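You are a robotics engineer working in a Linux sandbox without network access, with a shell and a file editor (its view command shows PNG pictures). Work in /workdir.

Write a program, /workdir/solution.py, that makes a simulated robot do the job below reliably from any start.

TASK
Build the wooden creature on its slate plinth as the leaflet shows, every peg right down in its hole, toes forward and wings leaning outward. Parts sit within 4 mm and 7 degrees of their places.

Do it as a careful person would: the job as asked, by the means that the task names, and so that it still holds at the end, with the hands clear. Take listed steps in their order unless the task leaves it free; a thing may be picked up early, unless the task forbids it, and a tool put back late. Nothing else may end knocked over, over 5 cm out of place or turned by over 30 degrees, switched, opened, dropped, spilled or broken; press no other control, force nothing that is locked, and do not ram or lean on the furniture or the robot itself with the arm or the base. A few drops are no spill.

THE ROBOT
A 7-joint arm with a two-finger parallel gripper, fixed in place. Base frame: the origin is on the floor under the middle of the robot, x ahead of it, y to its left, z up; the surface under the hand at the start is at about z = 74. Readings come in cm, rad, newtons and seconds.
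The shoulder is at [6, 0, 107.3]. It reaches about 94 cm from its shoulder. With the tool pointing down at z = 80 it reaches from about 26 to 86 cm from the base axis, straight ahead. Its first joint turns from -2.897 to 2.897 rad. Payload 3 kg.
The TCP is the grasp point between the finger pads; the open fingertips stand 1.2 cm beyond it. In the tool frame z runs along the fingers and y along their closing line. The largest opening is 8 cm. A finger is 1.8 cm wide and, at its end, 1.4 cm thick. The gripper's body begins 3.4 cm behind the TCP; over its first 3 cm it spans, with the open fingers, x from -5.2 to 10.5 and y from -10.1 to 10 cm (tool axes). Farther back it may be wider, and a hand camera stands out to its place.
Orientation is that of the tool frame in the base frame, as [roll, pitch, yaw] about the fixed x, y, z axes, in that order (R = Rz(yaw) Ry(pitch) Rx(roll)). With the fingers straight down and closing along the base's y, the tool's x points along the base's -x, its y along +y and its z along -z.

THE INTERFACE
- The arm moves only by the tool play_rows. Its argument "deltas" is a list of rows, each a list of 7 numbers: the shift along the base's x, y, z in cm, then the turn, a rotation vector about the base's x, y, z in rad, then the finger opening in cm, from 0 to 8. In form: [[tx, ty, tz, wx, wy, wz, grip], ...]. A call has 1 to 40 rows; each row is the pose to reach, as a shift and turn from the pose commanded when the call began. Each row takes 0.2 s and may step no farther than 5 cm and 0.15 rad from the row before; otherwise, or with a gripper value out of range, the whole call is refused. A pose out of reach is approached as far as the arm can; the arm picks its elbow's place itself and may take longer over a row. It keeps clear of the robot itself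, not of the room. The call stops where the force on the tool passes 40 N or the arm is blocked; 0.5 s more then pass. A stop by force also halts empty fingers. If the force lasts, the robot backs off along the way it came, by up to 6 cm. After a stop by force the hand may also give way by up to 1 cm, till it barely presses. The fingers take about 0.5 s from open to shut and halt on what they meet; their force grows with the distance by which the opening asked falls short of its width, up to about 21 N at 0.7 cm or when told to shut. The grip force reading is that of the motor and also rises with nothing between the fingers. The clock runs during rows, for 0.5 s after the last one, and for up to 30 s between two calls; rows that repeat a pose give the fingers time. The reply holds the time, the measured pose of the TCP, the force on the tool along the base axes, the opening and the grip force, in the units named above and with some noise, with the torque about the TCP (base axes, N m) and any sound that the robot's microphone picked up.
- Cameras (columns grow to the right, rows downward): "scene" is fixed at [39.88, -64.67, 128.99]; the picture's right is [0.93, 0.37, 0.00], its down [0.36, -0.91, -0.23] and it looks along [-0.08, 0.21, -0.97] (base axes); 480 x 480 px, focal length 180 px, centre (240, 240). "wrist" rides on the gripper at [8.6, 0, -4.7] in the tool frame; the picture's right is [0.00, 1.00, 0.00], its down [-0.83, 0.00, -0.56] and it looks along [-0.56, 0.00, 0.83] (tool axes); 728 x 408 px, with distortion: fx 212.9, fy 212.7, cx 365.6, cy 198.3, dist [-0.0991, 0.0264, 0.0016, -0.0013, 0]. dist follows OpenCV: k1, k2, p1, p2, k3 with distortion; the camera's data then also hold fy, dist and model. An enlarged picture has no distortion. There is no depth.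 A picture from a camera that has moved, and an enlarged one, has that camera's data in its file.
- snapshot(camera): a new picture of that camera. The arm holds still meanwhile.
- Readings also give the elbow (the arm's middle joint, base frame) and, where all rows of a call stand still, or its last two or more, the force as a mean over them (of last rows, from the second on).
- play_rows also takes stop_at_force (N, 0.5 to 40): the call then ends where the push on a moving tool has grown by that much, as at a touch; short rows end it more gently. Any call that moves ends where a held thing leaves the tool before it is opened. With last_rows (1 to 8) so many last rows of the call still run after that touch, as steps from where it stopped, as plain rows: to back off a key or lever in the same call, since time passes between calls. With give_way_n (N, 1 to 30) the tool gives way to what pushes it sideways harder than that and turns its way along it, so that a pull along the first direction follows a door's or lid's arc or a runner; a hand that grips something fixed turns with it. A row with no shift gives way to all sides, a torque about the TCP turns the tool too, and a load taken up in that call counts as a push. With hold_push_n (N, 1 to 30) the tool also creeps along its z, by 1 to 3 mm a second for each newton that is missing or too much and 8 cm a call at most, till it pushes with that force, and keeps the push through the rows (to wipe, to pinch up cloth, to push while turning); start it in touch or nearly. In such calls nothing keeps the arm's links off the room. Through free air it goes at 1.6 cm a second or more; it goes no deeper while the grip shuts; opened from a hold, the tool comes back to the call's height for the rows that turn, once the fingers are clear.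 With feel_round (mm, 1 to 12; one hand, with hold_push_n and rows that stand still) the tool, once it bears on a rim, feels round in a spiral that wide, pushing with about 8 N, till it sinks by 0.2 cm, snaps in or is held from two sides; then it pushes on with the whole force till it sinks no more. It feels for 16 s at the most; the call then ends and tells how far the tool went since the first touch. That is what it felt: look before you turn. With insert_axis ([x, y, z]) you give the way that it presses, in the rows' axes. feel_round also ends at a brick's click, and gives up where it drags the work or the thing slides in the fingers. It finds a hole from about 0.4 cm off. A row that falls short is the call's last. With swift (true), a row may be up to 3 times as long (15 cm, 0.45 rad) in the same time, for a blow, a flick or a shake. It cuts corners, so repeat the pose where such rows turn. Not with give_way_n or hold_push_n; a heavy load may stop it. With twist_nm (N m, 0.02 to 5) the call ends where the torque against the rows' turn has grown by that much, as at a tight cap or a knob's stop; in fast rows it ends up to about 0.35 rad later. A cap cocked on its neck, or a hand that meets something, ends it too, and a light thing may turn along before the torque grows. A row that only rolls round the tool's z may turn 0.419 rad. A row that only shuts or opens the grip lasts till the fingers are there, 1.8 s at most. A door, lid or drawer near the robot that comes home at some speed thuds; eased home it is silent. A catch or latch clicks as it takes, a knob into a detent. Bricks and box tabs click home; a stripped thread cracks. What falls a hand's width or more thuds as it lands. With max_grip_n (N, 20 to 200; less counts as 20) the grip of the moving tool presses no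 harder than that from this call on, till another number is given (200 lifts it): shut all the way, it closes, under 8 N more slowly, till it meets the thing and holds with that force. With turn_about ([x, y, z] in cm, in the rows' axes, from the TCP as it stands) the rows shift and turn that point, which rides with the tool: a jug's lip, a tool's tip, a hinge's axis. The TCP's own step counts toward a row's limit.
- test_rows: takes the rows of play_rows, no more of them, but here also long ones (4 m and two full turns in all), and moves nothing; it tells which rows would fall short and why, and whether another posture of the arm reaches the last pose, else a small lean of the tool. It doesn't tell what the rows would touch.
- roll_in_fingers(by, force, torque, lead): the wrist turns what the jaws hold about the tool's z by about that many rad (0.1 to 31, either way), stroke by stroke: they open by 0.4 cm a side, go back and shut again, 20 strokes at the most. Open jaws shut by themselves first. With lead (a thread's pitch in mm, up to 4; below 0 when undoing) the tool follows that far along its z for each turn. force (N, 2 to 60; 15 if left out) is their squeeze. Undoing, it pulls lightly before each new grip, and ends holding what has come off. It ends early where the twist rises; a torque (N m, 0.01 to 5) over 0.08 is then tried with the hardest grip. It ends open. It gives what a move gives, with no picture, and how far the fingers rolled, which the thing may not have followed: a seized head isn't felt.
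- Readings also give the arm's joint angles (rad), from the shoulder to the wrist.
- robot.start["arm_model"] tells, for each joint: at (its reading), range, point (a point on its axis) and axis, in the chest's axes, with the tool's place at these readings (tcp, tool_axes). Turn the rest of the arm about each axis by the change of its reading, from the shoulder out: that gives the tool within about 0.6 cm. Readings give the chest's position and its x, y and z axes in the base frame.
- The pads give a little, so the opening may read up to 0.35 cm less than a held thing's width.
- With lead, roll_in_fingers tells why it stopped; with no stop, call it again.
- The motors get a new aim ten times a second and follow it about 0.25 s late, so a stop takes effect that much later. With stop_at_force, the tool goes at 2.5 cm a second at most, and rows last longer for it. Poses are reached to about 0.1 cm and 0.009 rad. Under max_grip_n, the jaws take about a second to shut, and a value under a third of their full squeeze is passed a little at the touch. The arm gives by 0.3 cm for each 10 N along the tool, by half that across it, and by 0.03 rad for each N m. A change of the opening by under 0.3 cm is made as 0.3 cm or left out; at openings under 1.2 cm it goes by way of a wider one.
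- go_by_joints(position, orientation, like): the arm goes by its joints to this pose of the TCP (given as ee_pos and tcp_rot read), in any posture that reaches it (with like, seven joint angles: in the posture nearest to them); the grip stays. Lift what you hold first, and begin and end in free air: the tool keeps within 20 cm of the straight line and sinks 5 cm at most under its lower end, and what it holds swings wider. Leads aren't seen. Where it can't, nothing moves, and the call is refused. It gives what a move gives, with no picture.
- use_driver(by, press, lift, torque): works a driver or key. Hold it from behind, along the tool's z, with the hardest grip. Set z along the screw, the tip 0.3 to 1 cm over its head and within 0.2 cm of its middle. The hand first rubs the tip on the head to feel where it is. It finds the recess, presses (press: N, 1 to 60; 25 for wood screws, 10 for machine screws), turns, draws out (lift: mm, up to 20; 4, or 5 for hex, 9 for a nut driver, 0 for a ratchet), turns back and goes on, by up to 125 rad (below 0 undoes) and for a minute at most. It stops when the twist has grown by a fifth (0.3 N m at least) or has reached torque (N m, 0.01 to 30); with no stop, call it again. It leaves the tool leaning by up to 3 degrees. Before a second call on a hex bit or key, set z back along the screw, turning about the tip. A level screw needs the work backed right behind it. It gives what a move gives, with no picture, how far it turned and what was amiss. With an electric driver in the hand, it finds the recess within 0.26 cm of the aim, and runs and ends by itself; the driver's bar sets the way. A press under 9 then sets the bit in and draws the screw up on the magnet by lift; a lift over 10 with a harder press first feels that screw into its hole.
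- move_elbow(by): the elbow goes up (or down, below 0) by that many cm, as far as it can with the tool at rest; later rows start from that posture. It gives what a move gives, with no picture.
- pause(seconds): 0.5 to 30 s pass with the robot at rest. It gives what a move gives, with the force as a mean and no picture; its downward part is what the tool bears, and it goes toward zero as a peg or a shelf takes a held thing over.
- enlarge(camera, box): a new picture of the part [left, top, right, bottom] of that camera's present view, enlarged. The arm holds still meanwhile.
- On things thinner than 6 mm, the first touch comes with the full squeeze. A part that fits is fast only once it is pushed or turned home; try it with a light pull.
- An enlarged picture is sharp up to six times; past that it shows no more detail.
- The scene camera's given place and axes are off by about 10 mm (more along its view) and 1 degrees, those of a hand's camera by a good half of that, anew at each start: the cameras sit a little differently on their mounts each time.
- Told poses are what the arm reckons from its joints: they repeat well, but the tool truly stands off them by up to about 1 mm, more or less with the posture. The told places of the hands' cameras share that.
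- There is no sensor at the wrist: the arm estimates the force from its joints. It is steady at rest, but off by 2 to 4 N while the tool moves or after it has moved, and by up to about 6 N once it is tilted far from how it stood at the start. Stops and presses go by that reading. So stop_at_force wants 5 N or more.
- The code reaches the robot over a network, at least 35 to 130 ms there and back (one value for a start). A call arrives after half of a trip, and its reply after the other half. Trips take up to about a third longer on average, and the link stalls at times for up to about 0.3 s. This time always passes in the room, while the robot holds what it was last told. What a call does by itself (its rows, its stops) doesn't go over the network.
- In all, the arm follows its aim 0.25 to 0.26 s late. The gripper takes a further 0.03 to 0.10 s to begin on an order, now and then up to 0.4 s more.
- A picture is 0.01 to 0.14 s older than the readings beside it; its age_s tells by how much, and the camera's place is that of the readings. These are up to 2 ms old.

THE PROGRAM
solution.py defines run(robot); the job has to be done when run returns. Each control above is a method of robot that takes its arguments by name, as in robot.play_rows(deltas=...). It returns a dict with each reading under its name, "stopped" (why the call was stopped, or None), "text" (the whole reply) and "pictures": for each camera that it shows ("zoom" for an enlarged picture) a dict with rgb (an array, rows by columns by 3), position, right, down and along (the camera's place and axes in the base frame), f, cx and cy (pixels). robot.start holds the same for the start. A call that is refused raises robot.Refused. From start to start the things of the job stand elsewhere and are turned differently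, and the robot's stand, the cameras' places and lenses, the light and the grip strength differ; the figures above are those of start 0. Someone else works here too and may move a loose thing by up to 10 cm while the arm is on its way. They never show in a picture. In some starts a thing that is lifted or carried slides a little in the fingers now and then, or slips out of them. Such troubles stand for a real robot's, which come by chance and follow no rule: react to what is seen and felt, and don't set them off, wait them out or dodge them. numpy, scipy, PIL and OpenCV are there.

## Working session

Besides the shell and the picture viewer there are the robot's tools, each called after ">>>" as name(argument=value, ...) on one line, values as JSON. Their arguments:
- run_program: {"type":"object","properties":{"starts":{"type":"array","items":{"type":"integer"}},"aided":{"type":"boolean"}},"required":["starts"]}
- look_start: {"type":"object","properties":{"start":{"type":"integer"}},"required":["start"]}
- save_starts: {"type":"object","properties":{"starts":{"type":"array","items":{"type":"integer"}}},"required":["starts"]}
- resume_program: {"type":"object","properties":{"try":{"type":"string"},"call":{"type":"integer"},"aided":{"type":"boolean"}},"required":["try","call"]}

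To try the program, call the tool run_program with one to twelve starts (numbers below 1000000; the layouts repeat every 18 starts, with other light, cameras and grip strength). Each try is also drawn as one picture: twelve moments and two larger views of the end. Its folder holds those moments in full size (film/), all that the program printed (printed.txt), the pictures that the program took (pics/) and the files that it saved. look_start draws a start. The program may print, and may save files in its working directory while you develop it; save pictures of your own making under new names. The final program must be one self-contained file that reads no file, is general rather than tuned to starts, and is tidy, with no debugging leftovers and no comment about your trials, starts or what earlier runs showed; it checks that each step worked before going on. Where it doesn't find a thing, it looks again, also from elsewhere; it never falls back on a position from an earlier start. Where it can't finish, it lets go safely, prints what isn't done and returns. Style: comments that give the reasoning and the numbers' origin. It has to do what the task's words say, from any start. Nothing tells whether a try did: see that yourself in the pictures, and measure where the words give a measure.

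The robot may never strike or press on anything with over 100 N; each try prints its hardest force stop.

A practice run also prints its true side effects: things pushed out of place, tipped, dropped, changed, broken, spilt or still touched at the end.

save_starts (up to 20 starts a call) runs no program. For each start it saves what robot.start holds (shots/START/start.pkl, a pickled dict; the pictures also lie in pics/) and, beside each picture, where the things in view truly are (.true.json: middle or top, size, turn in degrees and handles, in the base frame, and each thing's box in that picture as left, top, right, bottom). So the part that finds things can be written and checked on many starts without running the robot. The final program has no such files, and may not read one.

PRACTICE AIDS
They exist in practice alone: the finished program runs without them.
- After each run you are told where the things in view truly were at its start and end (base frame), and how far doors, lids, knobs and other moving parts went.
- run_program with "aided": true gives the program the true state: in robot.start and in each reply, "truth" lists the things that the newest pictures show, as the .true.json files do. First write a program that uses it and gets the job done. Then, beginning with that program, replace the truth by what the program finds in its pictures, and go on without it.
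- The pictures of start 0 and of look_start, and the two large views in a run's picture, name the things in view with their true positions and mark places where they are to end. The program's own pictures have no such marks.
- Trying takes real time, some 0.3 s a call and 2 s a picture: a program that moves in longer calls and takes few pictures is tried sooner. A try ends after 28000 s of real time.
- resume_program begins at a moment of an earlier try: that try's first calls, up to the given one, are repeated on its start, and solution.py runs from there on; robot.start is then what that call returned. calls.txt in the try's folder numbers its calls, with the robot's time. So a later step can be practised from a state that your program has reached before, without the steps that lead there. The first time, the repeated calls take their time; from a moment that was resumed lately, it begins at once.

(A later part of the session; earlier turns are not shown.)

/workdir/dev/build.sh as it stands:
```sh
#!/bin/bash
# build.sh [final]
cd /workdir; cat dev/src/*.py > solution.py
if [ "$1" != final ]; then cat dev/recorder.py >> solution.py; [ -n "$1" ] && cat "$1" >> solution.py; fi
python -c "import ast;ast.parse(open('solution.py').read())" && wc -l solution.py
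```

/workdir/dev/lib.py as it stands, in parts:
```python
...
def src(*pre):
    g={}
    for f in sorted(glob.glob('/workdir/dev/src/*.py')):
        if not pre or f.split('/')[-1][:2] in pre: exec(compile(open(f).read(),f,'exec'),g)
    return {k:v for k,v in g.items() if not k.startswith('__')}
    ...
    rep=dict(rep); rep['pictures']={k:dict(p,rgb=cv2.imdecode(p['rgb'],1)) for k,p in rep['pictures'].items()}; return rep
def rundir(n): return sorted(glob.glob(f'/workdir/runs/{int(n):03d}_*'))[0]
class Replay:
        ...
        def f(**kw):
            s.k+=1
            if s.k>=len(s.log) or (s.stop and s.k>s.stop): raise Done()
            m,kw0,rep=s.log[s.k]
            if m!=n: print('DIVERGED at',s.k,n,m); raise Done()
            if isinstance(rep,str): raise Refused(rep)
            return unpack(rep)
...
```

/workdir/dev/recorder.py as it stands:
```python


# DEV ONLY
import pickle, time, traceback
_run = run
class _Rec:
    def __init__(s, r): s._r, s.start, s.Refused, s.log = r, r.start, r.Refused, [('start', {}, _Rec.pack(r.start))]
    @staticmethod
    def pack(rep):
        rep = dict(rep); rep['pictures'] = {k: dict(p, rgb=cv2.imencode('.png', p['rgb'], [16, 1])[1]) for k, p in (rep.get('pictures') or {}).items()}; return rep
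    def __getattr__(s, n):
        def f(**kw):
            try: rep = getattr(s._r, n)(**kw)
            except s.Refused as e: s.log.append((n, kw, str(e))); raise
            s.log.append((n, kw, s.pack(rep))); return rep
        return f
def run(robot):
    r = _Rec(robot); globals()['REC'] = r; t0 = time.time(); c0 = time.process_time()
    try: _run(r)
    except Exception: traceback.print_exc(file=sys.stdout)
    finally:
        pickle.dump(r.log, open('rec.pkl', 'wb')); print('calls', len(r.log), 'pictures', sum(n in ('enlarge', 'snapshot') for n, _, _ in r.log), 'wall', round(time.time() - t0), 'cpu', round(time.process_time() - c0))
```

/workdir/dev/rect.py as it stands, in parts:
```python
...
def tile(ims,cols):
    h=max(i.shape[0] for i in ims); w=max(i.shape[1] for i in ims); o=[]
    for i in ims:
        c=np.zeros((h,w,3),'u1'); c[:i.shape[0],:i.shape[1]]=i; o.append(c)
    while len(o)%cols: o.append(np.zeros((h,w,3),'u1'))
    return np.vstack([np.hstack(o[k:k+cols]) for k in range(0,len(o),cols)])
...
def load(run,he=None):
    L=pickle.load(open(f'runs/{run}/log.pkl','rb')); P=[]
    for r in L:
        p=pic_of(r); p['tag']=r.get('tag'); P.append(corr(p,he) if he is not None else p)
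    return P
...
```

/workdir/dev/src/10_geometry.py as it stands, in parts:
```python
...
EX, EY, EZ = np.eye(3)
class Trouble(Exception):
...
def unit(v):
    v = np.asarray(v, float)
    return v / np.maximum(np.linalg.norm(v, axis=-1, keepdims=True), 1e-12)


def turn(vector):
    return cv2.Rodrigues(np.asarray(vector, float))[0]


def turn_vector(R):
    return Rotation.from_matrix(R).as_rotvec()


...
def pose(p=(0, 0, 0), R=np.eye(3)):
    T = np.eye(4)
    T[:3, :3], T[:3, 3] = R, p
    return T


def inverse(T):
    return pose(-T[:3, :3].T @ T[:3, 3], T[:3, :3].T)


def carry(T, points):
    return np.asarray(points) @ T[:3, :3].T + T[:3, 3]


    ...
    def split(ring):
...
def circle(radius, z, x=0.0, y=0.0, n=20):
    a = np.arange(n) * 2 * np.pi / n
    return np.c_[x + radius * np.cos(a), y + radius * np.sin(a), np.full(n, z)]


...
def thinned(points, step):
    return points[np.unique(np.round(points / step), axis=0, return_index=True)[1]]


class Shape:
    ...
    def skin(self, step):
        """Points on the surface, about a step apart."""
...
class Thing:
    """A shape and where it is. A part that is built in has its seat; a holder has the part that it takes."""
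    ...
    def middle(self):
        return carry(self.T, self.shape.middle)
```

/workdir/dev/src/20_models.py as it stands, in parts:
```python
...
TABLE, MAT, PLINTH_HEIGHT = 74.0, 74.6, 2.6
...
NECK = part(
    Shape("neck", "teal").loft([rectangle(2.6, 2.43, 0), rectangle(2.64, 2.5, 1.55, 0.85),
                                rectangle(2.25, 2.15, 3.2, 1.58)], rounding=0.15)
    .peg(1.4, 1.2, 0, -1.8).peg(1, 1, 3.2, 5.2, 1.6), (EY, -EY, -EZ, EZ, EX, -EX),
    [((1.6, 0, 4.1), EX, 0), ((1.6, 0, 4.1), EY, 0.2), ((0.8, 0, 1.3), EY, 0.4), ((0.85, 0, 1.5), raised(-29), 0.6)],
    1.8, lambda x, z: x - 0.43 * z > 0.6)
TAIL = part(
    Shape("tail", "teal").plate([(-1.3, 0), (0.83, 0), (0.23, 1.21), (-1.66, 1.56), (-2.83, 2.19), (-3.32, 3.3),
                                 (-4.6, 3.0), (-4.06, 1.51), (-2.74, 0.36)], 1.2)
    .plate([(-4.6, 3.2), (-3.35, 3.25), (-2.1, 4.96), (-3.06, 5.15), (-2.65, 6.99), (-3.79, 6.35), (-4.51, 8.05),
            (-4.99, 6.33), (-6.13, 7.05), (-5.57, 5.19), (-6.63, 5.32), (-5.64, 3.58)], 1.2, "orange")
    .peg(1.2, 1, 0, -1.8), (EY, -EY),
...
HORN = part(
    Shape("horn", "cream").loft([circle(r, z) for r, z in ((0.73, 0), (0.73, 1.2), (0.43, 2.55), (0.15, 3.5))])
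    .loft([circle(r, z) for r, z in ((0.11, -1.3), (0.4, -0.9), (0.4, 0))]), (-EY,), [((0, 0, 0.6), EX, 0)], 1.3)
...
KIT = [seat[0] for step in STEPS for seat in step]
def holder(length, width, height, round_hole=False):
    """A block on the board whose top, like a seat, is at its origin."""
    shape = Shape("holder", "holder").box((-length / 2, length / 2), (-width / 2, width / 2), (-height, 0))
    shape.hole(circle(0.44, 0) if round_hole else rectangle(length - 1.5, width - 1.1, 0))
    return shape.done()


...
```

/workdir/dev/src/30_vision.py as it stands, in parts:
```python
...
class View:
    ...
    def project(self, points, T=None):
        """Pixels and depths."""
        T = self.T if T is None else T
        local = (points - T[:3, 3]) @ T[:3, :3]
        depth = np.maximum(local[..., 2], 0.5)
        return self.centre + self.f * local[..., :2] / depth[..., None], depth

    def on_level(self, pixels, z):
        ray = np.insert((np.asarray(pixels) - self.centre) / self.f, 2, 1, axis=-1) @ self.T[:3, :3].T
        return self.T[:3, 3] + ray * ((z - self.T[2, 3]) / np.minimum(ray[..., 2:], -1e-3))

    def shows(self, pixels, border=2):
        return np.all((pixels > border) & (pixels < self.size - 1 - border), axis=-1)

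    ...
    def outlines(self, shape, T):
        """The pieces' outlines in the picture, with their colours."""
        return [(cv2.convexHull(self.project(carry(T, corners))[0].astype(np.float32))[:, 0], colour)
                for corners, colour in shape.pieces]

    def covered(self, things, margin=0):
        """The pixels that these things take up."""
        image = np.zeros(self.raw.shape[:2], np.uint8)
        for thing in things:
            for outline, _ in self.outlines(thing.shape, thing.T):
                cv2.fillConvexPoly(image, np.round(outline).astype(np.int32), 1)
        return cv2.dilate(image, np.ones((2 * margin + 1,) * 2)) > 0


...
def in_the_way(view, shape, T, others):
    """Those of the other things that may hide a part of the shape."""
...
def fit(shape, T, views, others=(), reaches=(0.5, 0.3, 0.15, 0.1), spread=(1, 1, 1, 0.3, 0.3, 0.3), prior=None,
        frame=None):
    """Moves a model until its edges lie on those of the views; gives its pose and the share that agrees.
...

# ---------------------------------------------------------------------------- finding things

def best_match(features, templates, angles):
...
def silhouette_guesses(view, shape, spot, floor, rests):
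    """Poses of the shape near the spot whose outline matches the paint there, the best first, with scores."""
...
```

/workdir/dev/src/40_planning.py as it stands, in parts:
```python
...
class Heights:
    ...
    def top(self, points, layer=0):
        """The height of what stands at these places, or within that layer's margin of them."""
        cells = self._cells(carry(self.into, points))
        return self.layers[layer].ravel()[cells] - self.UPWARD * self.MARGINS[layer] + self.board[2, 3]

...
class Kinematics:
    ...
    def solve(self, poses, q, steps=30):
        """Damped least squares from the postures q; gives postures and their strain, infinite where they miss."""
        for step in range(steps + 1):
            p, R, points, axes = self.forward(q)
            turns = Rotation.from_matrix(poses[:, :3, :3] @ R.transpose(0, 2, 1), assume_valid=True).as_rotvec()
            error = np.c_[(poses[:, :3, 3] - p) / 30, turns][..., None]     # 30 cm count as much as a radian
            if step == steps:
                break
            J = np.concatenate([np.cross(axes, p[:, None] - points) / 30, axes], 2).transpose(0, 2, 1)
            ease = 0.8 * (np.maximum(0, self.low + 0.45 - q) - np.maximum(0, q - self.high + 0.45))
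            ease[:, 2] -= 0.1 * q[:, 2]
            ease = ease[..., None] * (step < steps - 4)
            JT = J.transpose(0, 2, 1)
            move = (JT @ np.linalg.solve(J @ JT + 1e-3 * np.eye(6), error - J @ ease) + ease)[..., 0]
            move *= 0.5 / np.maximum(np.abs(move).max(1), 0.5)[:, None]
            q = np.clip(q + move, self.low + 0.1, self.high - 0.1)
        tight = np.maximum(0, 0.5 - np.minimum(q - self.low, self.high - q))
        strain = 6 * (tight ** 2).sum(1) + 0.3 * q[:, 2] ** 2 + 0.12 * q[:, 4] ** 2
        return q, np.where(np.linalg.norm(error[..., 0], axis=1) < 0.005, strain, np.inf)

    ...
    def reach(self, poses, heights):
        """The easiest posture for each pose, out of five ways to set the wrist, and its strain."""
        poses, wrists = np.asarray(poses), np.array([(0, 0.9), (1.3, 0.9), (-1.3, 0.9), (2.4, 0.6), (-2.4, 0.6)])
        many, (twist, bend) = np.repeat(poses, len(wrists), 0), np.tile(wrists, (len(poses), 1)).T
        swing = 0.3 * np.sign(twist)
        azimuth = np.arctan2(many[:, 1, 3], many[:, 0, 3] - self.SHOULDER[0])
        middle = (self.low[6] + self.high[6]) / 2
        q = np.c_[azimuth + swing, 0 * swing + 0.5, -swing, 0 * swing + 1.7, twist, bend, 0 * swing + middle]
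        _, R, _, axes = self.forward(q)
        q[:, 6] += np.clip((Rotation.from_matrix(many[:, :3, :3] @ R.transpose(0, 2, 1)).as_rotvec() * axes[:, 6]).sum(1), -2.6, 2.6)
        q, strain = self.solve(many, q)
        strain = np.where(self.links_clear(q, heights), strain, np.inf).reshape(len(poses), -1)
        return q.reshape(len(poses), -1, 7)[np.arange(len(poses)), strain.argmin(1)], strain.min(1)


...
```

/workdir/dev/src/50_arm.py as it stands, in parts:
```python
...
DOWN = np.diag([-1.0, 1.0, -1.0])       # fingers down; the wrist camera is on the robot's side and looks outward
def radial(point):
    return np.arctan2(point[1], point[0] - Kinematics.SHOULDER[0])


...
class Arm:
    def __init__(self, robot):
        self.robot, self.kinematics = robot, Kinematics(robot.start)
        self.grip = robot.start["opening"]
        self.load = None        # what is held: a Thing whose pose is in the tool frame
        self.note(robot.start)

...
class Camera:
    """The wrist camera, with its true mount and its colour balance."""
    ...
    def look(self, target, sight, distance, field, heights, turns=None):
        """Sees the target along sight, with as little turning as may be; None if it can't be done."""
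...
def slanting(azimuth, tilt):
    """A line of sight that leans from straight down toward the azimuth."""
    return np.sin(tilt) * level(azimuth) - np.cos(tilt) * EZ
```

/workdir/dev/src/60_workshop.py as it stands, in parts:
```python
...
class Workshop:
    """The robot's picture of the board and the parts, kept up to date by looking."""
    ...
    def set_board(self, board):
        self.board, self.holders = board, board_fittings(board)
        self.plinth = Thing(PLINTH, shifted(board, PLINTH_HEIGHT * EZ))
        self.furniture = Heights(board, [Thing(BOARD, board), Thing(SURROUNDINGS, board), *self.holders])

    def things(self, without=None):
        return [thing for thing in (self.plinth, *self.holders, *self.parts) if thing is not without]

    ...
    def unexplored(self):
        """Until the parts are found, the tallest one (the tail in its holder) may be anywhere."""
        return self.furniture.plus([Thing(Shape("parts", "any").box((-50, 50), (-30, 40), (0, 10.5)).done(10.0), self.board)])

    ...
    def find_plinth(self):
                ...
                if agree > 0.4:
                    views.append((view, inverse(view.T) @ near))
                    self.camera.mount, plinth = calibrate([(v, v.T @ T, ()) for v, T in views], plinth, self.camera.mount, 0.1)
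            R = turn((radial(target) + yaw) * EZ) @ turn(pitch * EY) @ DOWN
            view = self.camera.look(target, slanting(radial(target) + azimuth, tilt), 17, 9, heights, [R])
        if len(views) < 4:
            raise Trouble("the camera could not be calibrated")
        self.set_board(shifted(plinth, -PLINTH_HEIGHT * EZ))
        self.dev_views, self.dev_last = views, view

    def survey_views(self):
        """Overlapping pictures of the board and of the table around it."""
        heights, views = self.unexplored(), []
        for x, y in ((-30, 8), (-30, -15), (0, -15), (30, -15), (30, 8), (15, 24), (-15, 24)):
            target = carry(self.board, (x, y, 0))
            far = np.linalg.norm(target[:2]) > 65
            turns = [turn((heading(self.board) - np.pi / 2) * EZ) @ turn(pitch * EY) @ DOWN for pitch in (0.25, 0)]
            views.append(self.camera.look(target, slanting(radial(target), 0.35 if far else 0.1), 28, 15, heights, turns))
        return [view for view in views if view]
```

```bash
cd /workdir && wc -l dev/src/*.py && python - <<'EOF'
p='dev/src/40_planning.py'; s=open(p).read()
s=s.replace("Rotation.from_matrix(poses[:, :3, :3] @ R.transpose(0, 2, 1), assume_valid=True).as_rotvec()","turn_vector(poses[:, :3, :3] @ R.transpose(0, 2, 1))")
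s=s.replace("""        q[:, 6] += np.clip((Rotation.from_matrix(many[:, :3, :3] @ R.transpose(0, 2, 1)).as_rotvec() * axes[:, 6]).sum(1), -2.6, 2.6)
""","""        q[:, 6] += (turn_vector(many[:, :3, :3] @ R.transpose(0, 2, 1)) * axes[:, 6]).sum(1).clip(-2.6, 2.6)
""")
open(p,'w').write(s)
EOF
cat >> dev/lib.py <<'EOF'
class Mock:
    """perfect kinematics, pictures are the start's"""
    Refused=Refused
    def __init__(s,n,G):
        s.start=pickle.load(open(f'/workdir/shots/{n}/start.pkl','rb')); s.G=G; s.k=G['Kinematics'](s.start); s.r=dict(s.start); s.calls=0
        s.T=G['pose'](s.r['ee_pos'],G['Rotation'].from_euler('xyz',s.r['tcp_rot']).as_matrix()); s.q=np.array([s.r['joint angles']])
    def rep(s):
        s.calls+=1; return dict(s.r,ee_pos=s.T[:3,3].tolist(),tcp_rot=s.G['Rotation'].from_matrix(s.T[:3,:3]).as_euler('xyz').tolist(),**{'joint angles':s.q[0].tolist()})
    def go(s,deltas):
        G=s.G; q=s.q; ok=True
        for d in deltas:
            T=G['pose'](s.T[:3,3]+d[:3],G['turn'](d[3:6])@s.T[:3,:3]); q,st=s.k.solve(T[None],q,10); ok&=bool(np.isfinite(st[0]))
        return T,q,ok
    def play_rows(s,deltas,**kw):
        assert 0<len(deltas)<=40
        P=[np.eye(4)]+[s.G['pose'](d[:3],s.G['turn'](d[3:6])) for d in deltas]
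        for a,b in zip(P,P[1:]): d,w=s.G['apart'](a,b); assert d<=5 and w<=.15,(d,w)
        s.T,s.q,ok=s.go(deltas); s.r['opening']=deltas[-1][6]; return s.rep()
    def test_rows(s,deltas): s.calls+=1; return dict(text='ok' if s.go(deltas)[2] else 'would fall short')
    def go_by_joints(s,position,orientation,like):
        G=s.G; s.T=G['pose'](position,G['Rotation'].from_euler('xyz',orientation).as_matrix()); s.q=np.array([like]); print('by joints'); return s.rep()
    def enlarge(s,camera,box): s.calls+=1; return dict(pictures=dict(zoom=s.start['pictures']['wrist']))
EOF
cd dev && cat > m1.py <<'EOF'
from lib import *
import time
G=src(); globals().update(G)
r=Mock(3,G); w=Workshop.__new__(Workshop); w.arm=Arm(r); w.camera=Camera(w.arm); w.parts=[]
t=time.time(); w.set_board(pose((58.5,7,74.6),turn(EZ*np.pi/2))); print(time.time()-t); H=w.unexplored(); print(time.time()-t)
target=w.plinth.T[:3,3]
for yaw, pitch, azimuth, tilt in ((0, 0, 1.2, 0.6), (0, 0, -1.2, 0.6), (0, -0.3, 0, 0.85), (1.5, 0, 1.5, 0.3),(1.5, 0.5, 0, 0.3), (-1.5, 0.4, -1.5, 0), (-1.5, -0.25, -1.5, 0.7), (0, 0, 0, 0.4)):
    R = turn((radial(target) + yaw) * EZ) @ turn(pitch * EY) @ DOWN; s=slanting(radial(target) + azimuth, tilt); v=s@R@w.camera.told[:3,:3]
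    ok=w.camera.look(target,s,17,9,H,[R]); print(v[:2]/v[2],ok is not None,w.arm.T[:3,3],w.arm.q,r.calls,round(time.time()-t,1))
print(len(w.survey_views()),r.calls,time.time()-t)
EOF
python m1.py
```

```text
  254 dev/src/10_geometry.py
  177 dev/src/20_models.py
  332 dev/src/30_vision.py
  230 dev/src/40_planning.py
  202 dev/src/50_arm.py
   81 dev/src/60_workshop.py
    6 dev/src/90_run.py
 1282 total
0.11105895042419434
0.21362876892089844
[ 0.659 -0.37 ] True [64.367 -3.379 89.872] [-0.047  0.342 -0.01   2.089  0.005  0.711 -0.194] 3 0.3
[-0.661 -0.37 ] True [61.445 18.531 89.872] [ 0.291  0.342  0.032  2.089 -0.016  0.711  0.201] 6 0.3
[-0.001 -0.047] True [52.505  6.189 89.191] [ 0.142  0.048 -0.009  2.691  0.002  0.103 -0.002] 9 0.4
[-0.001 -0.306] True [58.282 10.71  88.781] [ 0.168  0.242  0.034  2.281 -0.014  0.618 -1.42 ] 12 0.5
[-0.31  -0.076] True [52.024 11.606 88.982] [ 0.393  0.181 -0.016  2.351 -0.627  0.882 -0.784] 15 0.5
[-0.001 -0.2  ] True [59.748  0.891 90.504] [-0.062  0.272 -0.016  2.164  0.509  0.889  0.929] 19 0.7
[-0.001 -0.148] True [58.22   8.301 87.85 ] [ 0.513  0.27  -0.309  2.292 -0.295  0.615  1.825] 22 0.7
[-0.001 -0.2  ] True [60.603  7.269 88.198] [ 0.082  0.295  0.05   2.22  -0.025  0.628  0.017] 25 0.8
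7 46 1.2355985641479492
```

```bash
cd /workdir && dev/build.sh
```

```text
1304 solution.py
```

>>> run_program(starts=[3,0,1,10])

```text
start 3: the program ran to its end; ended at 46 s after 49 calls; force stops 0; side effects: none; picture: runs/012_start3/film.png
truly, at the start (base frame, cm): slim front leg middle [67.7, -4.1, 75.3], turned 49.0 degrees; slim front leg middle [70.9, 30.9, 75.3], turned 29.0 degrees; big hind leg middle [74.8, 9.9, 78.0], turned -25.0 degrees; big hind leg middle [80.1, -15.8, 78.0], turned -43.0 degrees; creature body middle [56.0, -13.6, 77.1], turned -90.0 degrees; creature neck middle [70.7, 23.5, 75.8], turned -2.0 degrees; plumed tail middle [75.0, -8.8, 79.7], turned -90.0 degrees; red crest middle [65.0, -25.1, 77.1], turned -90.0 degrees; orange crest middle [56.0, -25.6, 76.6], turned -90.0 degrees; left wing middle [76.0, -2.6, 74.9], turned -138.0 degrees; right wing middle [64.1, 34.8, 75.7], turned 0.0 degrees; yellow ruff middle [56.0, 32.5, 75.9], turned -90.0 degrees; creature head middle [44.1, 33.5, 75.7], turned -77.0 degrees; cream horn middle [60.8, 27.7, 75.3], turned -61.0 degrees; cream horn middle [74.0, 47.3, 74.7], turned -58.0 degrees; slate plinth middle [58.5, 7.0, 75.9], turned -90.0 degrees
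truly, at the end (base frame, cm): slim front leg middle [67.7, -4.1, 75.3], turned 49.0 degrees; slim front leg middle [70.9, 30.9, 75.3], turned 29.0 degrees; big hind leg middle [74.8, 9.9, 78.0], turned -25.0 degrees; big hind leg middle [80.1, -15.8, 78.0], turned -43.0 degrees; creature body middle [56.0, -13.6, 77.1], turned -90.0 degrees; creature neck middle [70.7, 23.5, 75.8], turned -2.0 degrees; plumed tail middle [75.0, -8.8, 79.7], turned -90.0 degrees; red crest middle [65.0, -25.1, 77.1], turned -90.0 degrees; left wing middle [76.0, -2.6, 74.9], turned -138.0 degrees; right wing middle [64.1, 34.8, 75.7], turned 0.0 degrees; yellow ruff middle [56.0, 32.5, 75.9], turned -90.0 degrees; creature head middle [44.1, 33.5, 75.7], turned -77.0 degrees; cream horn middle [60.8, 27.7, 75.3], turned -61.0 degrees; slate plinth middle [58.5, 7.0, 75.9], turned -90.0 degrees; model parts board middle [66.0, 7.0, 75.2], turned -90.0 degrees
[-0.36  0.63  0.04] [0.0009 0.0052 0.0067] [58.54  6.94 77.18] 89.79 [112. 115. 110.] 8
7
calls 50 pictures 16 wall 41 cpu 3

start 0: the program ran to its end; ended at 52 s after 49 calls; force stops 0; side effects: none; picture: runs/012_start0/film.png
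truly, at the start (base frame, cm): slim front leg middle [61.7, -46.9, 75.3], turned 62.0 degrees; slim front leg middle [72.5, -28.6, 75.3], turned -36.0 degrees; big hind leg middle [44.8, -51.7, 78.0], turned -11.0 degrees; big hind leg middle [53.5, -51.5, 78.0], turned -81.0 degrees; creature body middle [26.5, -52.7, 77.1], turned -135.0 degrees; creature neck middle [73.5, -20.5, 75.8], turned 63.0 degrees; plumed tail middle [43.2, -62.8, 79.7], turned -135.0 degrees; red crest middle [24.7, -67.2, 77.1], turned -135.0 degrees; orange crest middle [18.0, -61.2, 76.6], turned -135.0 degrees; left wing middle [28.5, -69.9, 74.9], turned 63.0 degrees; right wing middle [82.0, -24.4, 75.1], turned 143.0 degrees; yellow ruff middle [59.0, -20.2, 75.9], turned -135.0 degrees; creature head middle [35.6, -12.4, 75.7], turned -110.0 degrees; cream horn middle [41.0, -25.5, 74.7], turned -20.0 degrees; cream horn middle [64.1, -33.2, 75.3], turned -168.0 degrees; slate plinth middle [42.8, -40.0, 75.9], turned -135.0 degrees
truly, at the end (base frame, cm): slim front leg middle [61.7, -46.9, 75.3], turned 62.0 degrees; slim front leg middle [72.5, -28.6, 75.3], turned -36.0 degrees; big hind leg middle [44.8, -51.7, 78.0], turned -11.0 degrees; big hind leg middle [53.5, -51.5, 78.0], turned -81.0 degrees; creature body middle [26.5, -52.7, 77.1], turned -135.0 degrees; creature neck middle [73.5, -20.5, 75.8], turned 63.0 degrees; plumed tail middle [43.2, -62.8, 79.7], turned -135.0 degrees; red crest middle [24.7, -67.2, 77.1], turned -135.0 degrees; orange crest middle [18.0, -61.2, 76.6], turned -135.0 degrees; left wing middle [28.5, -69.9, 74.9], turned 63.0 degrees; right wing middle [82.0, -24.4, 75.1], turned 143.0 degrees; yellow ruff middle [59.0, -20.2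, 75.9], turned -135.0 degrees; creature head middle [35.6, -12.4, 75.7], turned -110.0 degrees; cream horn middle [41.0, -25.5, 74.7], turned -20.0 degrees; cream horn middle [64.1, -33.2, 75.3], turned -168.0 degrees; slate plinth middle [42.8, -40.0, 75.9], turned -135.0 degrees
[-0.72 -0.29 -1.22] [0.001  0.0077 0.0066] [ 42.8  -39.93  77.17] 45.08 [111. 111. 104.] 8
7
calls 50 pictures 16 wall 44 cpu 3

start 1: the program ran to its end; ended at 51 s after 49 calls; force stops 0; side effects: none; picture: runs/012_start1/film.png
truly, at the start (base frame, cm): slim front leg middle [70.0, 7.7, 75.3], turned 116.0 degrees; slim front leg middle [82.7, 42.1, 75.0], turned -170.0 degrees; big hind leg middle [65.8, 18.2, 78.0], turned 94.0 degrees; big hind leg middle [79.8, -5.1, 78.0], turned -34.0 degrees; creature body middle [56.0, -8.6, 77.1], turned -90.0 degrees; creature neck middle [68.6, 37.1, 75.8], turned 179.0 degrees; plumed tail middle [75.0, -3.8, 79.7], turned -90.0 degrees; red crest middle [65.0, -20.1, 77.1], turned -90.0 degrees; orange crest middle [56.0, -20.6, 76.6], turned -90.0 degrees; left wing middle [70.1, -16.0, 74.9], turned 0.0 degrees; right wing middle [71.7, 50.9, 75.0], turned -135.0 degrees; yellow ruff middle [56.0, 37.5, 75.9], turned -90.0 degrees; creature head middle [55.5, 50.8, 76.1], turned -138.0 degrees; cream horn middle [45.2, 26.7, 74.7], turned 67.0 degrees
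truly, at the end (base frame, cm): slim front leg middle [70.0, 7.7, 75.3], turned 116.0 degrees; big hind leg middle [65.8, 18.2, 78.0], turned 94.0 degrees; big hind leg middle [79.8, -5.1, 78.0], turned -34.0 degrees; creature body middle [56.0, -8.6, 77.1], turned -90.0 degrees; creature neck middle [68.6, 37.1, 75.8], turned 179.0 degrees; plumed tail middle [75.0, -3.8, 79.7], turned -90.0 degrees; red crest middle [65.0, -20.1, 77.1], turned -90.0 degrees; left wing middle [70.1, -16.0, 74.9], turned 0.0 degrees; right wing middle [71.7, 50.9, 75.0], turned -135.0 degrees; yellow ruff middle [56.0, 37.5, 75.9], turned -90.0 degrees; creature head middle [55.5, 50.8, 76.1], turned -138.0 degrees; cream horn middle [45.2, 26.7, 74.7], turned 67.0 degrees; cream horn middle [79.4, 48.4, 75.3], turned 46.0 degrees; slate plinth middle [58.5, 12.0, 75.9], turned -90.0 degrees; model parts board middle [66.0, 12.0, 75.2], turned -90.0 degrees
[-0.14  0.09  1.22] [-0.0007  0.0012 -0.0045] [58.5  12.   77.18] 90.03 [142.5 136.  127. ] 8
7
calls 50 pictures 16 wall 44 cpu 3

start 10: the program ran to its end; ended at 1 s after 1 calls; force stops 0; side effects: none; picture: runs/012_start10/film.png
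truly, at the start (base frame, cm): slim front leg middle [73.8, -9.1, 75.3], turned 34.0 degrees; slim front leg middle [71.4, 13.5, 75.3], turned 78.0 degrees; big hind leg middle [67.8, -12.9, 78.0], turned -145.0 degrees; big hind leg middle [69.5, -21.6, 78.0], turned 83.0 degrees; creature body middle [56.0, -28.5, 77.1], turned -90.0 degrees; creature neck middle [64.4, 29.3, 78.1], turned -90.0 degrees; plumed tail middle [75.0, -23.8, 79.7], turned -90.0 degrees; red crest middle [65.0, -40.1, 77.1], turned -90.0 degrees; orange crest middle [56.0, -40.5, 76.6], turned -90.0 degrees; left wing middle [77.1, -33.2, 76.1], turned 97.0 degrees; right wing middle [79.5, 20.9, 74.9], turned -6.0 degrees; yellow ruff middle [56.0, 17.5, 75.9], turned -90.0 degrees; creature head middle [50.1, 6.8, 76.1], turned -69.0 degrees; cream horn middle [59.6, 25.0, 75.3], turned -69.0 degrees; cream horn middle [66.1, 10.7, 75.3], turned -87.0 degrees; slate plinth middle [58.5, -8.0, 75.9], turned -90.0 degrees
truly, at the end (base frame, cm): slim front leg middle [73.8, -9.1, 75.3], turned 34.0 degrees; slim front leg middle [71.4, 13.5, 75.3], turned 78.0 degrees; big hind leg middle [67.8, -12.9, 78.0], turned -145.0 degrees; big hind leg middle [69.5, -21.6, 78.0], turned 83.0 degrees; creature body middle [56.0, -28.5, 77.1], turned -90.0 degrees; creature neck middle [64.4, 29.3, 78.1], turned -90.0 degrees; plumed tail middle [75.0, -23.8, 79.7], turned -90.0 degrees; red crest middle [65.0, -40.1, 77.1], turned -90.0 degrees; orange crest middle [56.0, -40.5, 76.6], turned -90.0 degrees; left wing middle [77.1, -33.2, 76.1], turned 97.0 degrees; right wing middle [79.5, 20.9, 74.9], turned -6.0 degrees; yellow ruff middle [56.0, 17.5, 75.9], turned -90.0 degrees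; creature head middle [50.1, 6.8, 76.1], turned -69.0 degrees; cream horn middle [59.6, 25.0, 75.3], turned -69.0 degrees; cream horn middle [66.1, 10.7, 75.3], turned -87.0 degrees; slate plinth middle [58.5, -8.0, 75.9], turned -90.0 degrees
Traceback (most recent call last):
  File "solution.py", line 1301, in run
    try: _run(r)
         ~~~~^^^
  File "solution.py", line 1278, in run
    shop = Workshop(robot)
  File "solution.py", line 1205, in __init__
    self.find_plinth()
    ~~~~~~~~~~~~~~~~^^
  File "solution.py", line 1238, in find_plinth
    view = self.camera.look(target, slanting(radial(target), 0.2), 26, 13, heights)
  File "solution.py", line 1184, in look
    self.arm.travel(stands[k], heights)
    ~~~~~~~~~~~~~~~^^^^^^^^^^^^^^^^^^^^
  File "solution.py", line 1120, in travel
    if self.go_by_rows(goal, heights, then):
       ~~~~~~~~~~~~~~~^^^^^^^^^^^^^^^^^^^^^
  File "solution.py", line 1112, in go_by_rows
    if self.in_reach(poses):
       ~~~~~~~~~~~~~^^^^^^^
  File "solution.py", line 1098, in in_reach
    return not poses or "fall short" not in self.robot.test_rows(deltas=self.rows(poses))["text"]
                                            ~~~~~~~~~~~~~~~~~~~~^^^^^^^^^^^^^^^^^^^^^^^^^
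  File "solution.py", line 1295, in f
    try: rep = getattr(s._r, n)(**kw)
               ~~~~~~~~~~~~~~~~^^^^^^
Refused: 8.01 is not a number from 0 to 8
calls 2 pictures 0 wall 2 cpu 1
```

```bash
cd /workdir && sed -i 's/self.grip = robot.start\["opening"\]/self.grip = min(robot.start["opening"], 8)/' dev/src/50_arm.py && python - <<'EOF'
p='dev/src/60_workshop.py'; s=open(p).read()
s=s.replace("        self.dev_views, self.dev_last = views, view\n","")
s+='''    def spots(self, view, colour, known):
        """Where the view shows paint of this colour that the known things do not account for."""
        cm = view.f / (view.T[2, 3] - MAT)
        mask = view.mask(colour) * ~view.covered([*known, *view.blockers], int(0.4 * cm))
        mask = cv2.GaussianBlur(mask, (0, 0), 0.45 * cm)
        rows, columns = np.nonzero((mask > 0.4) & (mask >= cv2.dilate(mask, np.ones((int(2.5 * cm) | 1,) * 2))))
        places = view.on_level(np.c_[columns, rows], MAT + 1)
        # The leaflet, the shirt and the books carry pictures of the creature.
        free = (self.furniture.top(places) < MAT + 2.2) & (np.linalg.norm(places - view.T[:3, 3], axis=1) < 48)
        return thinned(places[free], 1.5)

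    def recognise(self, shapes, spot, views, others, hints=()):
        """For each of the shapes, its best fit near the spot, as (score, Thing); the best first.

        hints are things that may well be there.
        """
        def merit(view):
            pixel, depth = view.project(spot)
            return view.shows(pixel, 2 * view.f / depth) * view.f / depth * unit(view.T[:3, 3] - spot)[2] ** 2

        views = sorted((view for view in views if view.shows(view.project(spot)[0])), key=merit, reverse=True)[:3]
        floor = TABLE if self.furniture.top(spot) < MAT - 0.3 else MAT
        if np.all(np.abs(carry(inverse(self.plinth.T), spot)[:2]) < (8.5, 4.8)):
            floor = self.plinth.T[2, 3]
        guesses = sorted(((score, Thing(shape, T)) for shape in shapes for view in views[:1]
                          for score, T in silhouette_guesses(view, shape, spot, floor, shape.rests)[:4]), key=lambda g: -g[0])
        guesses = [thing for score, thing in guesses[:7] if score > guesses[0][0] - 0.25]
        guesses += [Thing(shape, holder.T) for holder in self.holders for shape in shapes
                    if shape in holder.takes and np.linalg.norm(carry(holder.T, shape.middle)[:2] - spot[:2]) < 6]
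        best = {}
        for guess in [*hints, *guesses] if views else ():
            T, agree = fit(guess.shape, guess.T, views, others, (0.7, 0.4, 0.25, 0.15), (1, 1, 0.7, 0.25, 0.25, 0.3))
            score = agree * paint_share(guess.shape, T, views, others)
            if score > best.get(guess.shape, (0,))[0]:
                best[guess.shape] = score, Thing(guess.shape, T)
        return sorted(best.values(), key=lambda b: -b[0])

    def lacking(self, parts):
        lacking = list(KIT)
        for thing in parts:
            lacking.remove(thing.shape)
        return lacking

    def take_stock(self, views):
        """Adds the parts that are not yet known and show in the views."""
        for colour in ("teal", "purple", "red", "orange", "yellow", "cream"):
            shapes = [shape for shape in dict.fromkeys(self.lacking(self.parts)) if shape.colour == colour]
            found, sure, tried = [], [], []
            for view in views if shapes else ():
                for spot in self.spots(view, colour, self.parts):
                    pixel = np.round(view.project(spot)[0]).astype(int)
                    if view.covered(sure, 3)[pixel[1], pixel[0]] or any(np.linalg.norm(spot - t) < 1.5 for t in tried):
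                        continue
                    tried.append(spot)
                    fits = self.recognise(shapes, spot, views, self.things() + sure)
                    found += fits
                    sure += [thing for score, thing in fits[:1] if score > 0.65]
            for score, thing in sorted(found, key=lambda f: -f[0]):
                if (score > 0.35 and thing.shape in self.lacking(self.parts)
                        and not any(overlap(thing, other) for other in self.parts)):
                    thing.score = score
                    self.parts.append(thing)
            self.dev_found = getattr(self, "dev_found", []) + found


'''
s=s.replace("if view]\n\n\n    def spots","if view]\n\n    def spots")
open(p,'w').write(s)
p='dev/src/30_vision.py'; s=open(p).read()
s=s.replace('''# ---------------------------------------------------------------------------- finding things
''','''def paint_share(shape, T, views, others):
    """How much of the shape's painted outline has its colour; three quarters count as all."""
    shares = []
    for view in views:
        inside = view.covered([Thing(shape, T)], pegs=False) & ~view.covered(
            [other for other in in_the_way(view, shape, T, others) if other.shape.name != "holder"
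             and view.project(other.middle)[1] < view.project(carry(T, shape.middle))[1]])
        paint = view.mask(shape.colour) + (view.mask("orange") if shape is TAIL else 0)
        shares.append(paint[inside])
    shares = np.concatenate(shares)
    return min(1, shares.sum() / max(len(shares), 1) / (0.5 if shape in (NECK, HORN) else 0.75))


def overlap(a, b):
    """Whether a good part of one thing lies inside the other."""
    for one, other in ((a, b), (b, a)):
        if np.linalg.norm(one.middle - other.middle) < one.shape.radius + other.shape.radius:
            points = carry(inverse(other.T) @ one.T, one.shape.skin(0.4))
            if np.mean(np.any([(points @ p[:, :3].T + p[:, 3]).max(1) < 0.15 for p in other.shape.planes], 0)) > 0.2:
                return True
    return False


# ---------------------------------------------------------------------------- finding things
''')
s=s.replace('''    def covered(self, things, margin=0):''','''    def covered(self, things, margin=0, pegs=True):''').replace('''            for outline, _ in self.outlines(thing.shape, thing.T):
                cv2.fillConvexPoly(image, np.round(outline).astype(np.int32), 1)''','''            for outline, colour in self.outlines(thing.shape, thing.T):
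                if pegs or colour != "peg":
                    cv2.fillConvexPoly(image, np.round(outline).astype(np.int32), 1)''')
open(p,'w').write(s)
EOF
cat > dev/src/90_run.py <<'EOF'
def run(robot):
    shop = Workshop(robot)
    shop.views = shop.survey_views()
    return shop
EOF
python - <<'EOF'
p='/workdir/dev/lib.py'; s=open(p).read()
s=s.replace("def rundir(n): return sorted(glob.glob(f'/workdir/runs/{int(n):03d}_*'))[0]","def rundir(n): a,b=str(n).split(':'); return glob.glob(f'/workdir/runs/{int(a):03d}_start{b}')[0]")
s+='''
def truth(n):
    L=pickle.load(open('/workdir/dev/layouts.pkl','rb'))[int(str(n).split(':')[-1])%18]; return list(L.values())
def draw(G,view,things,sc=1,col=(255,255,255),im=None):
    if im is None: im=np.clip(cv2.resize(view.rgb,None,fx=sc,fy=sc)*1.3,0,255).astype('u1')[...,::-1].copy()
    for t in things:
        k,at,_=G['visible_edges'](view,t.shape,t.T); u=view.project(G['carry'](t.T,at))[0]
        for a in u: cv2.circle(im,tuple(((a+.5)*sc*16-8).astype(int)),9,col,-1,cv2.LINE_AA,4)
    return im
def report(G,shop,n):
    T=truth(n)
    for p in shop.parts:
        d,t=min(((np.linalg.norm(p.middle-t['centre']),t) for t in T),key=lambda x:x[0]); tilt=np.degrees(np.arccos(p.T[2,2]))
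        bad=d>.35 or p.shape.name not in t['name'] or abs(tilt-t['tilt'])>5
        if bad or getattr(p,'score',1)<.6: print('  ',p.shape.name,p.middle.round(1),'score',round(getattr(p,'score',0),2),'|',t['name'],round(d,2),'tilt',round(tilt),t['tilt'],'BAD' if bad else '')
    print(n,'lacking',[s.name for s in shop.lacking(shop.parts)])
'''
open(p,'w').write(s)
EOF
cd dev && cat > sv.py <<'EOF'
from lib import *
import time
G=src(); globals().update(G)
for n in sys.argv[1:]:
    shop=run(Replay(n)); t=time.time(); shop.take_stock(shop.views); print('time',round(time.time()-t,1)); report(G,shop,n)
    print('  ',[(p.shape.name,round(p.score,2)) for p in shop.parts])
    print('   best false',sorted([(round(s,2),t.shape.name) for s,t in shop.dev_found if not any(t.shape is p.shape and np.linalg.norm(t.middle-p.middle)<.5 for p in shop.parts)])[::-1][:6])
cv2.imwrite('t.png',tile([draw(G,v,shop.parts)[::-1,::-1] for v in shop.views[:6]],2))
EOF
python sv.py 12:3 12:0 12:1
```

```text
time 10.0
   body [ 56.2 -13.6  76.9] score 0.69 | creature body 0.25 tilt 177 0 BAD
   orange crest [ 56.3 -26.3  74.8] score 0.76 | orange crest 1.95 tilt 128 0 BAD
12:3 lacking ['neck']
   [('head', 0.94), ('tail', 0.85), ('front leg', 0.83), ('front leg', 0.83), ('hind leg', np.float32(0.82)), ('hind leg', np.float32(0.69)), ('body', 0.69), ('right wing', 0.89), ('left wing', 0.87), ('red crest', np.float32(0.9)), ('orange crest', np.float32(0.76)), ('ruff', 0.95), ('horn', 0.8), ('horn', 0.74)]
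   best false [(0.83, 'right wing'), (0.73, 'horn'), (0.71, 'left wing'), (np.float32(0.61), 'horn'), (np.float32(0.58), 'horn'), (0.48, 'front leg')]
time 9.9
   front leg [ 72.7 -28.7  75. ] score 0.82 | slim front leg 0.38 tilt 91 90 BAD
   body [ 26.5 -52.8  77.1] score 0.72 | creature body 0.07 tilt 175 0 BAD
   neck [ 73.3 -20.3  77.7] score 0.36 | creature neck 1.91 tilt 12 90 BAD
   horn [ 73.6 -21.5  74.8] score 0.85 | creature neck 1.46 tilt 80 90 BAD
12:0 lacking ['hind leg']
   [('head', 1.0), ('front leg', 0.87), ('hind leg', np.float32(0.84)), ('tail', np.float32(0.84)), ('front leg', 0.82), ('body', 0.72), ('neck', 0.36), ('right wing', 0.97), ('left wing', 0.74), ('red crest', np.float32(0.86)), ('orange crest', 0.97), ('ruff', 0.97), ('horn', 0.9), ('horn', 0.85)]
   best false [(0.79, 'left wing'), (0.71, 'horn'), (0.7, 'horn'), (0.7, 'horn'), (0.69, 'right wing'), (0.61, 'hind leg')]
time 8.4
   body [56.  -8.6 77.1] score 0.69 | creature body 0.04 tilt 90 0 BAD
   horn [79.8 48.7 74.6] score 1.0 | cream horn 0.8 tilt 81 90 BAD
12:1 lacking []
   [('neck', 0.94), ('head', 0.91), ('front leg', 0.84), ('tail', np.float32(0.8)), ('front leg', np.float32(0.76)), ('hind leg', np.float32(0.76)), ('hind leg', np.float32(0.74)), ('body', 0.69), ('left wing', 0.95), ('right wing', 0.8), ('red crest', np.float32(0.77)), ('orange crest', 0.98), ('ruff', np.float32(0.87)), ('horn', 1.0), ('horn', 0.77)]
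   best false [(0.78, 'right wing'), (0.7, 'left wing'), (0.62, 'body'), (0.46, 'red crest'), (np.float32(0.46), 'front leg'), (np.float32(0.46), 'front leg')]
```

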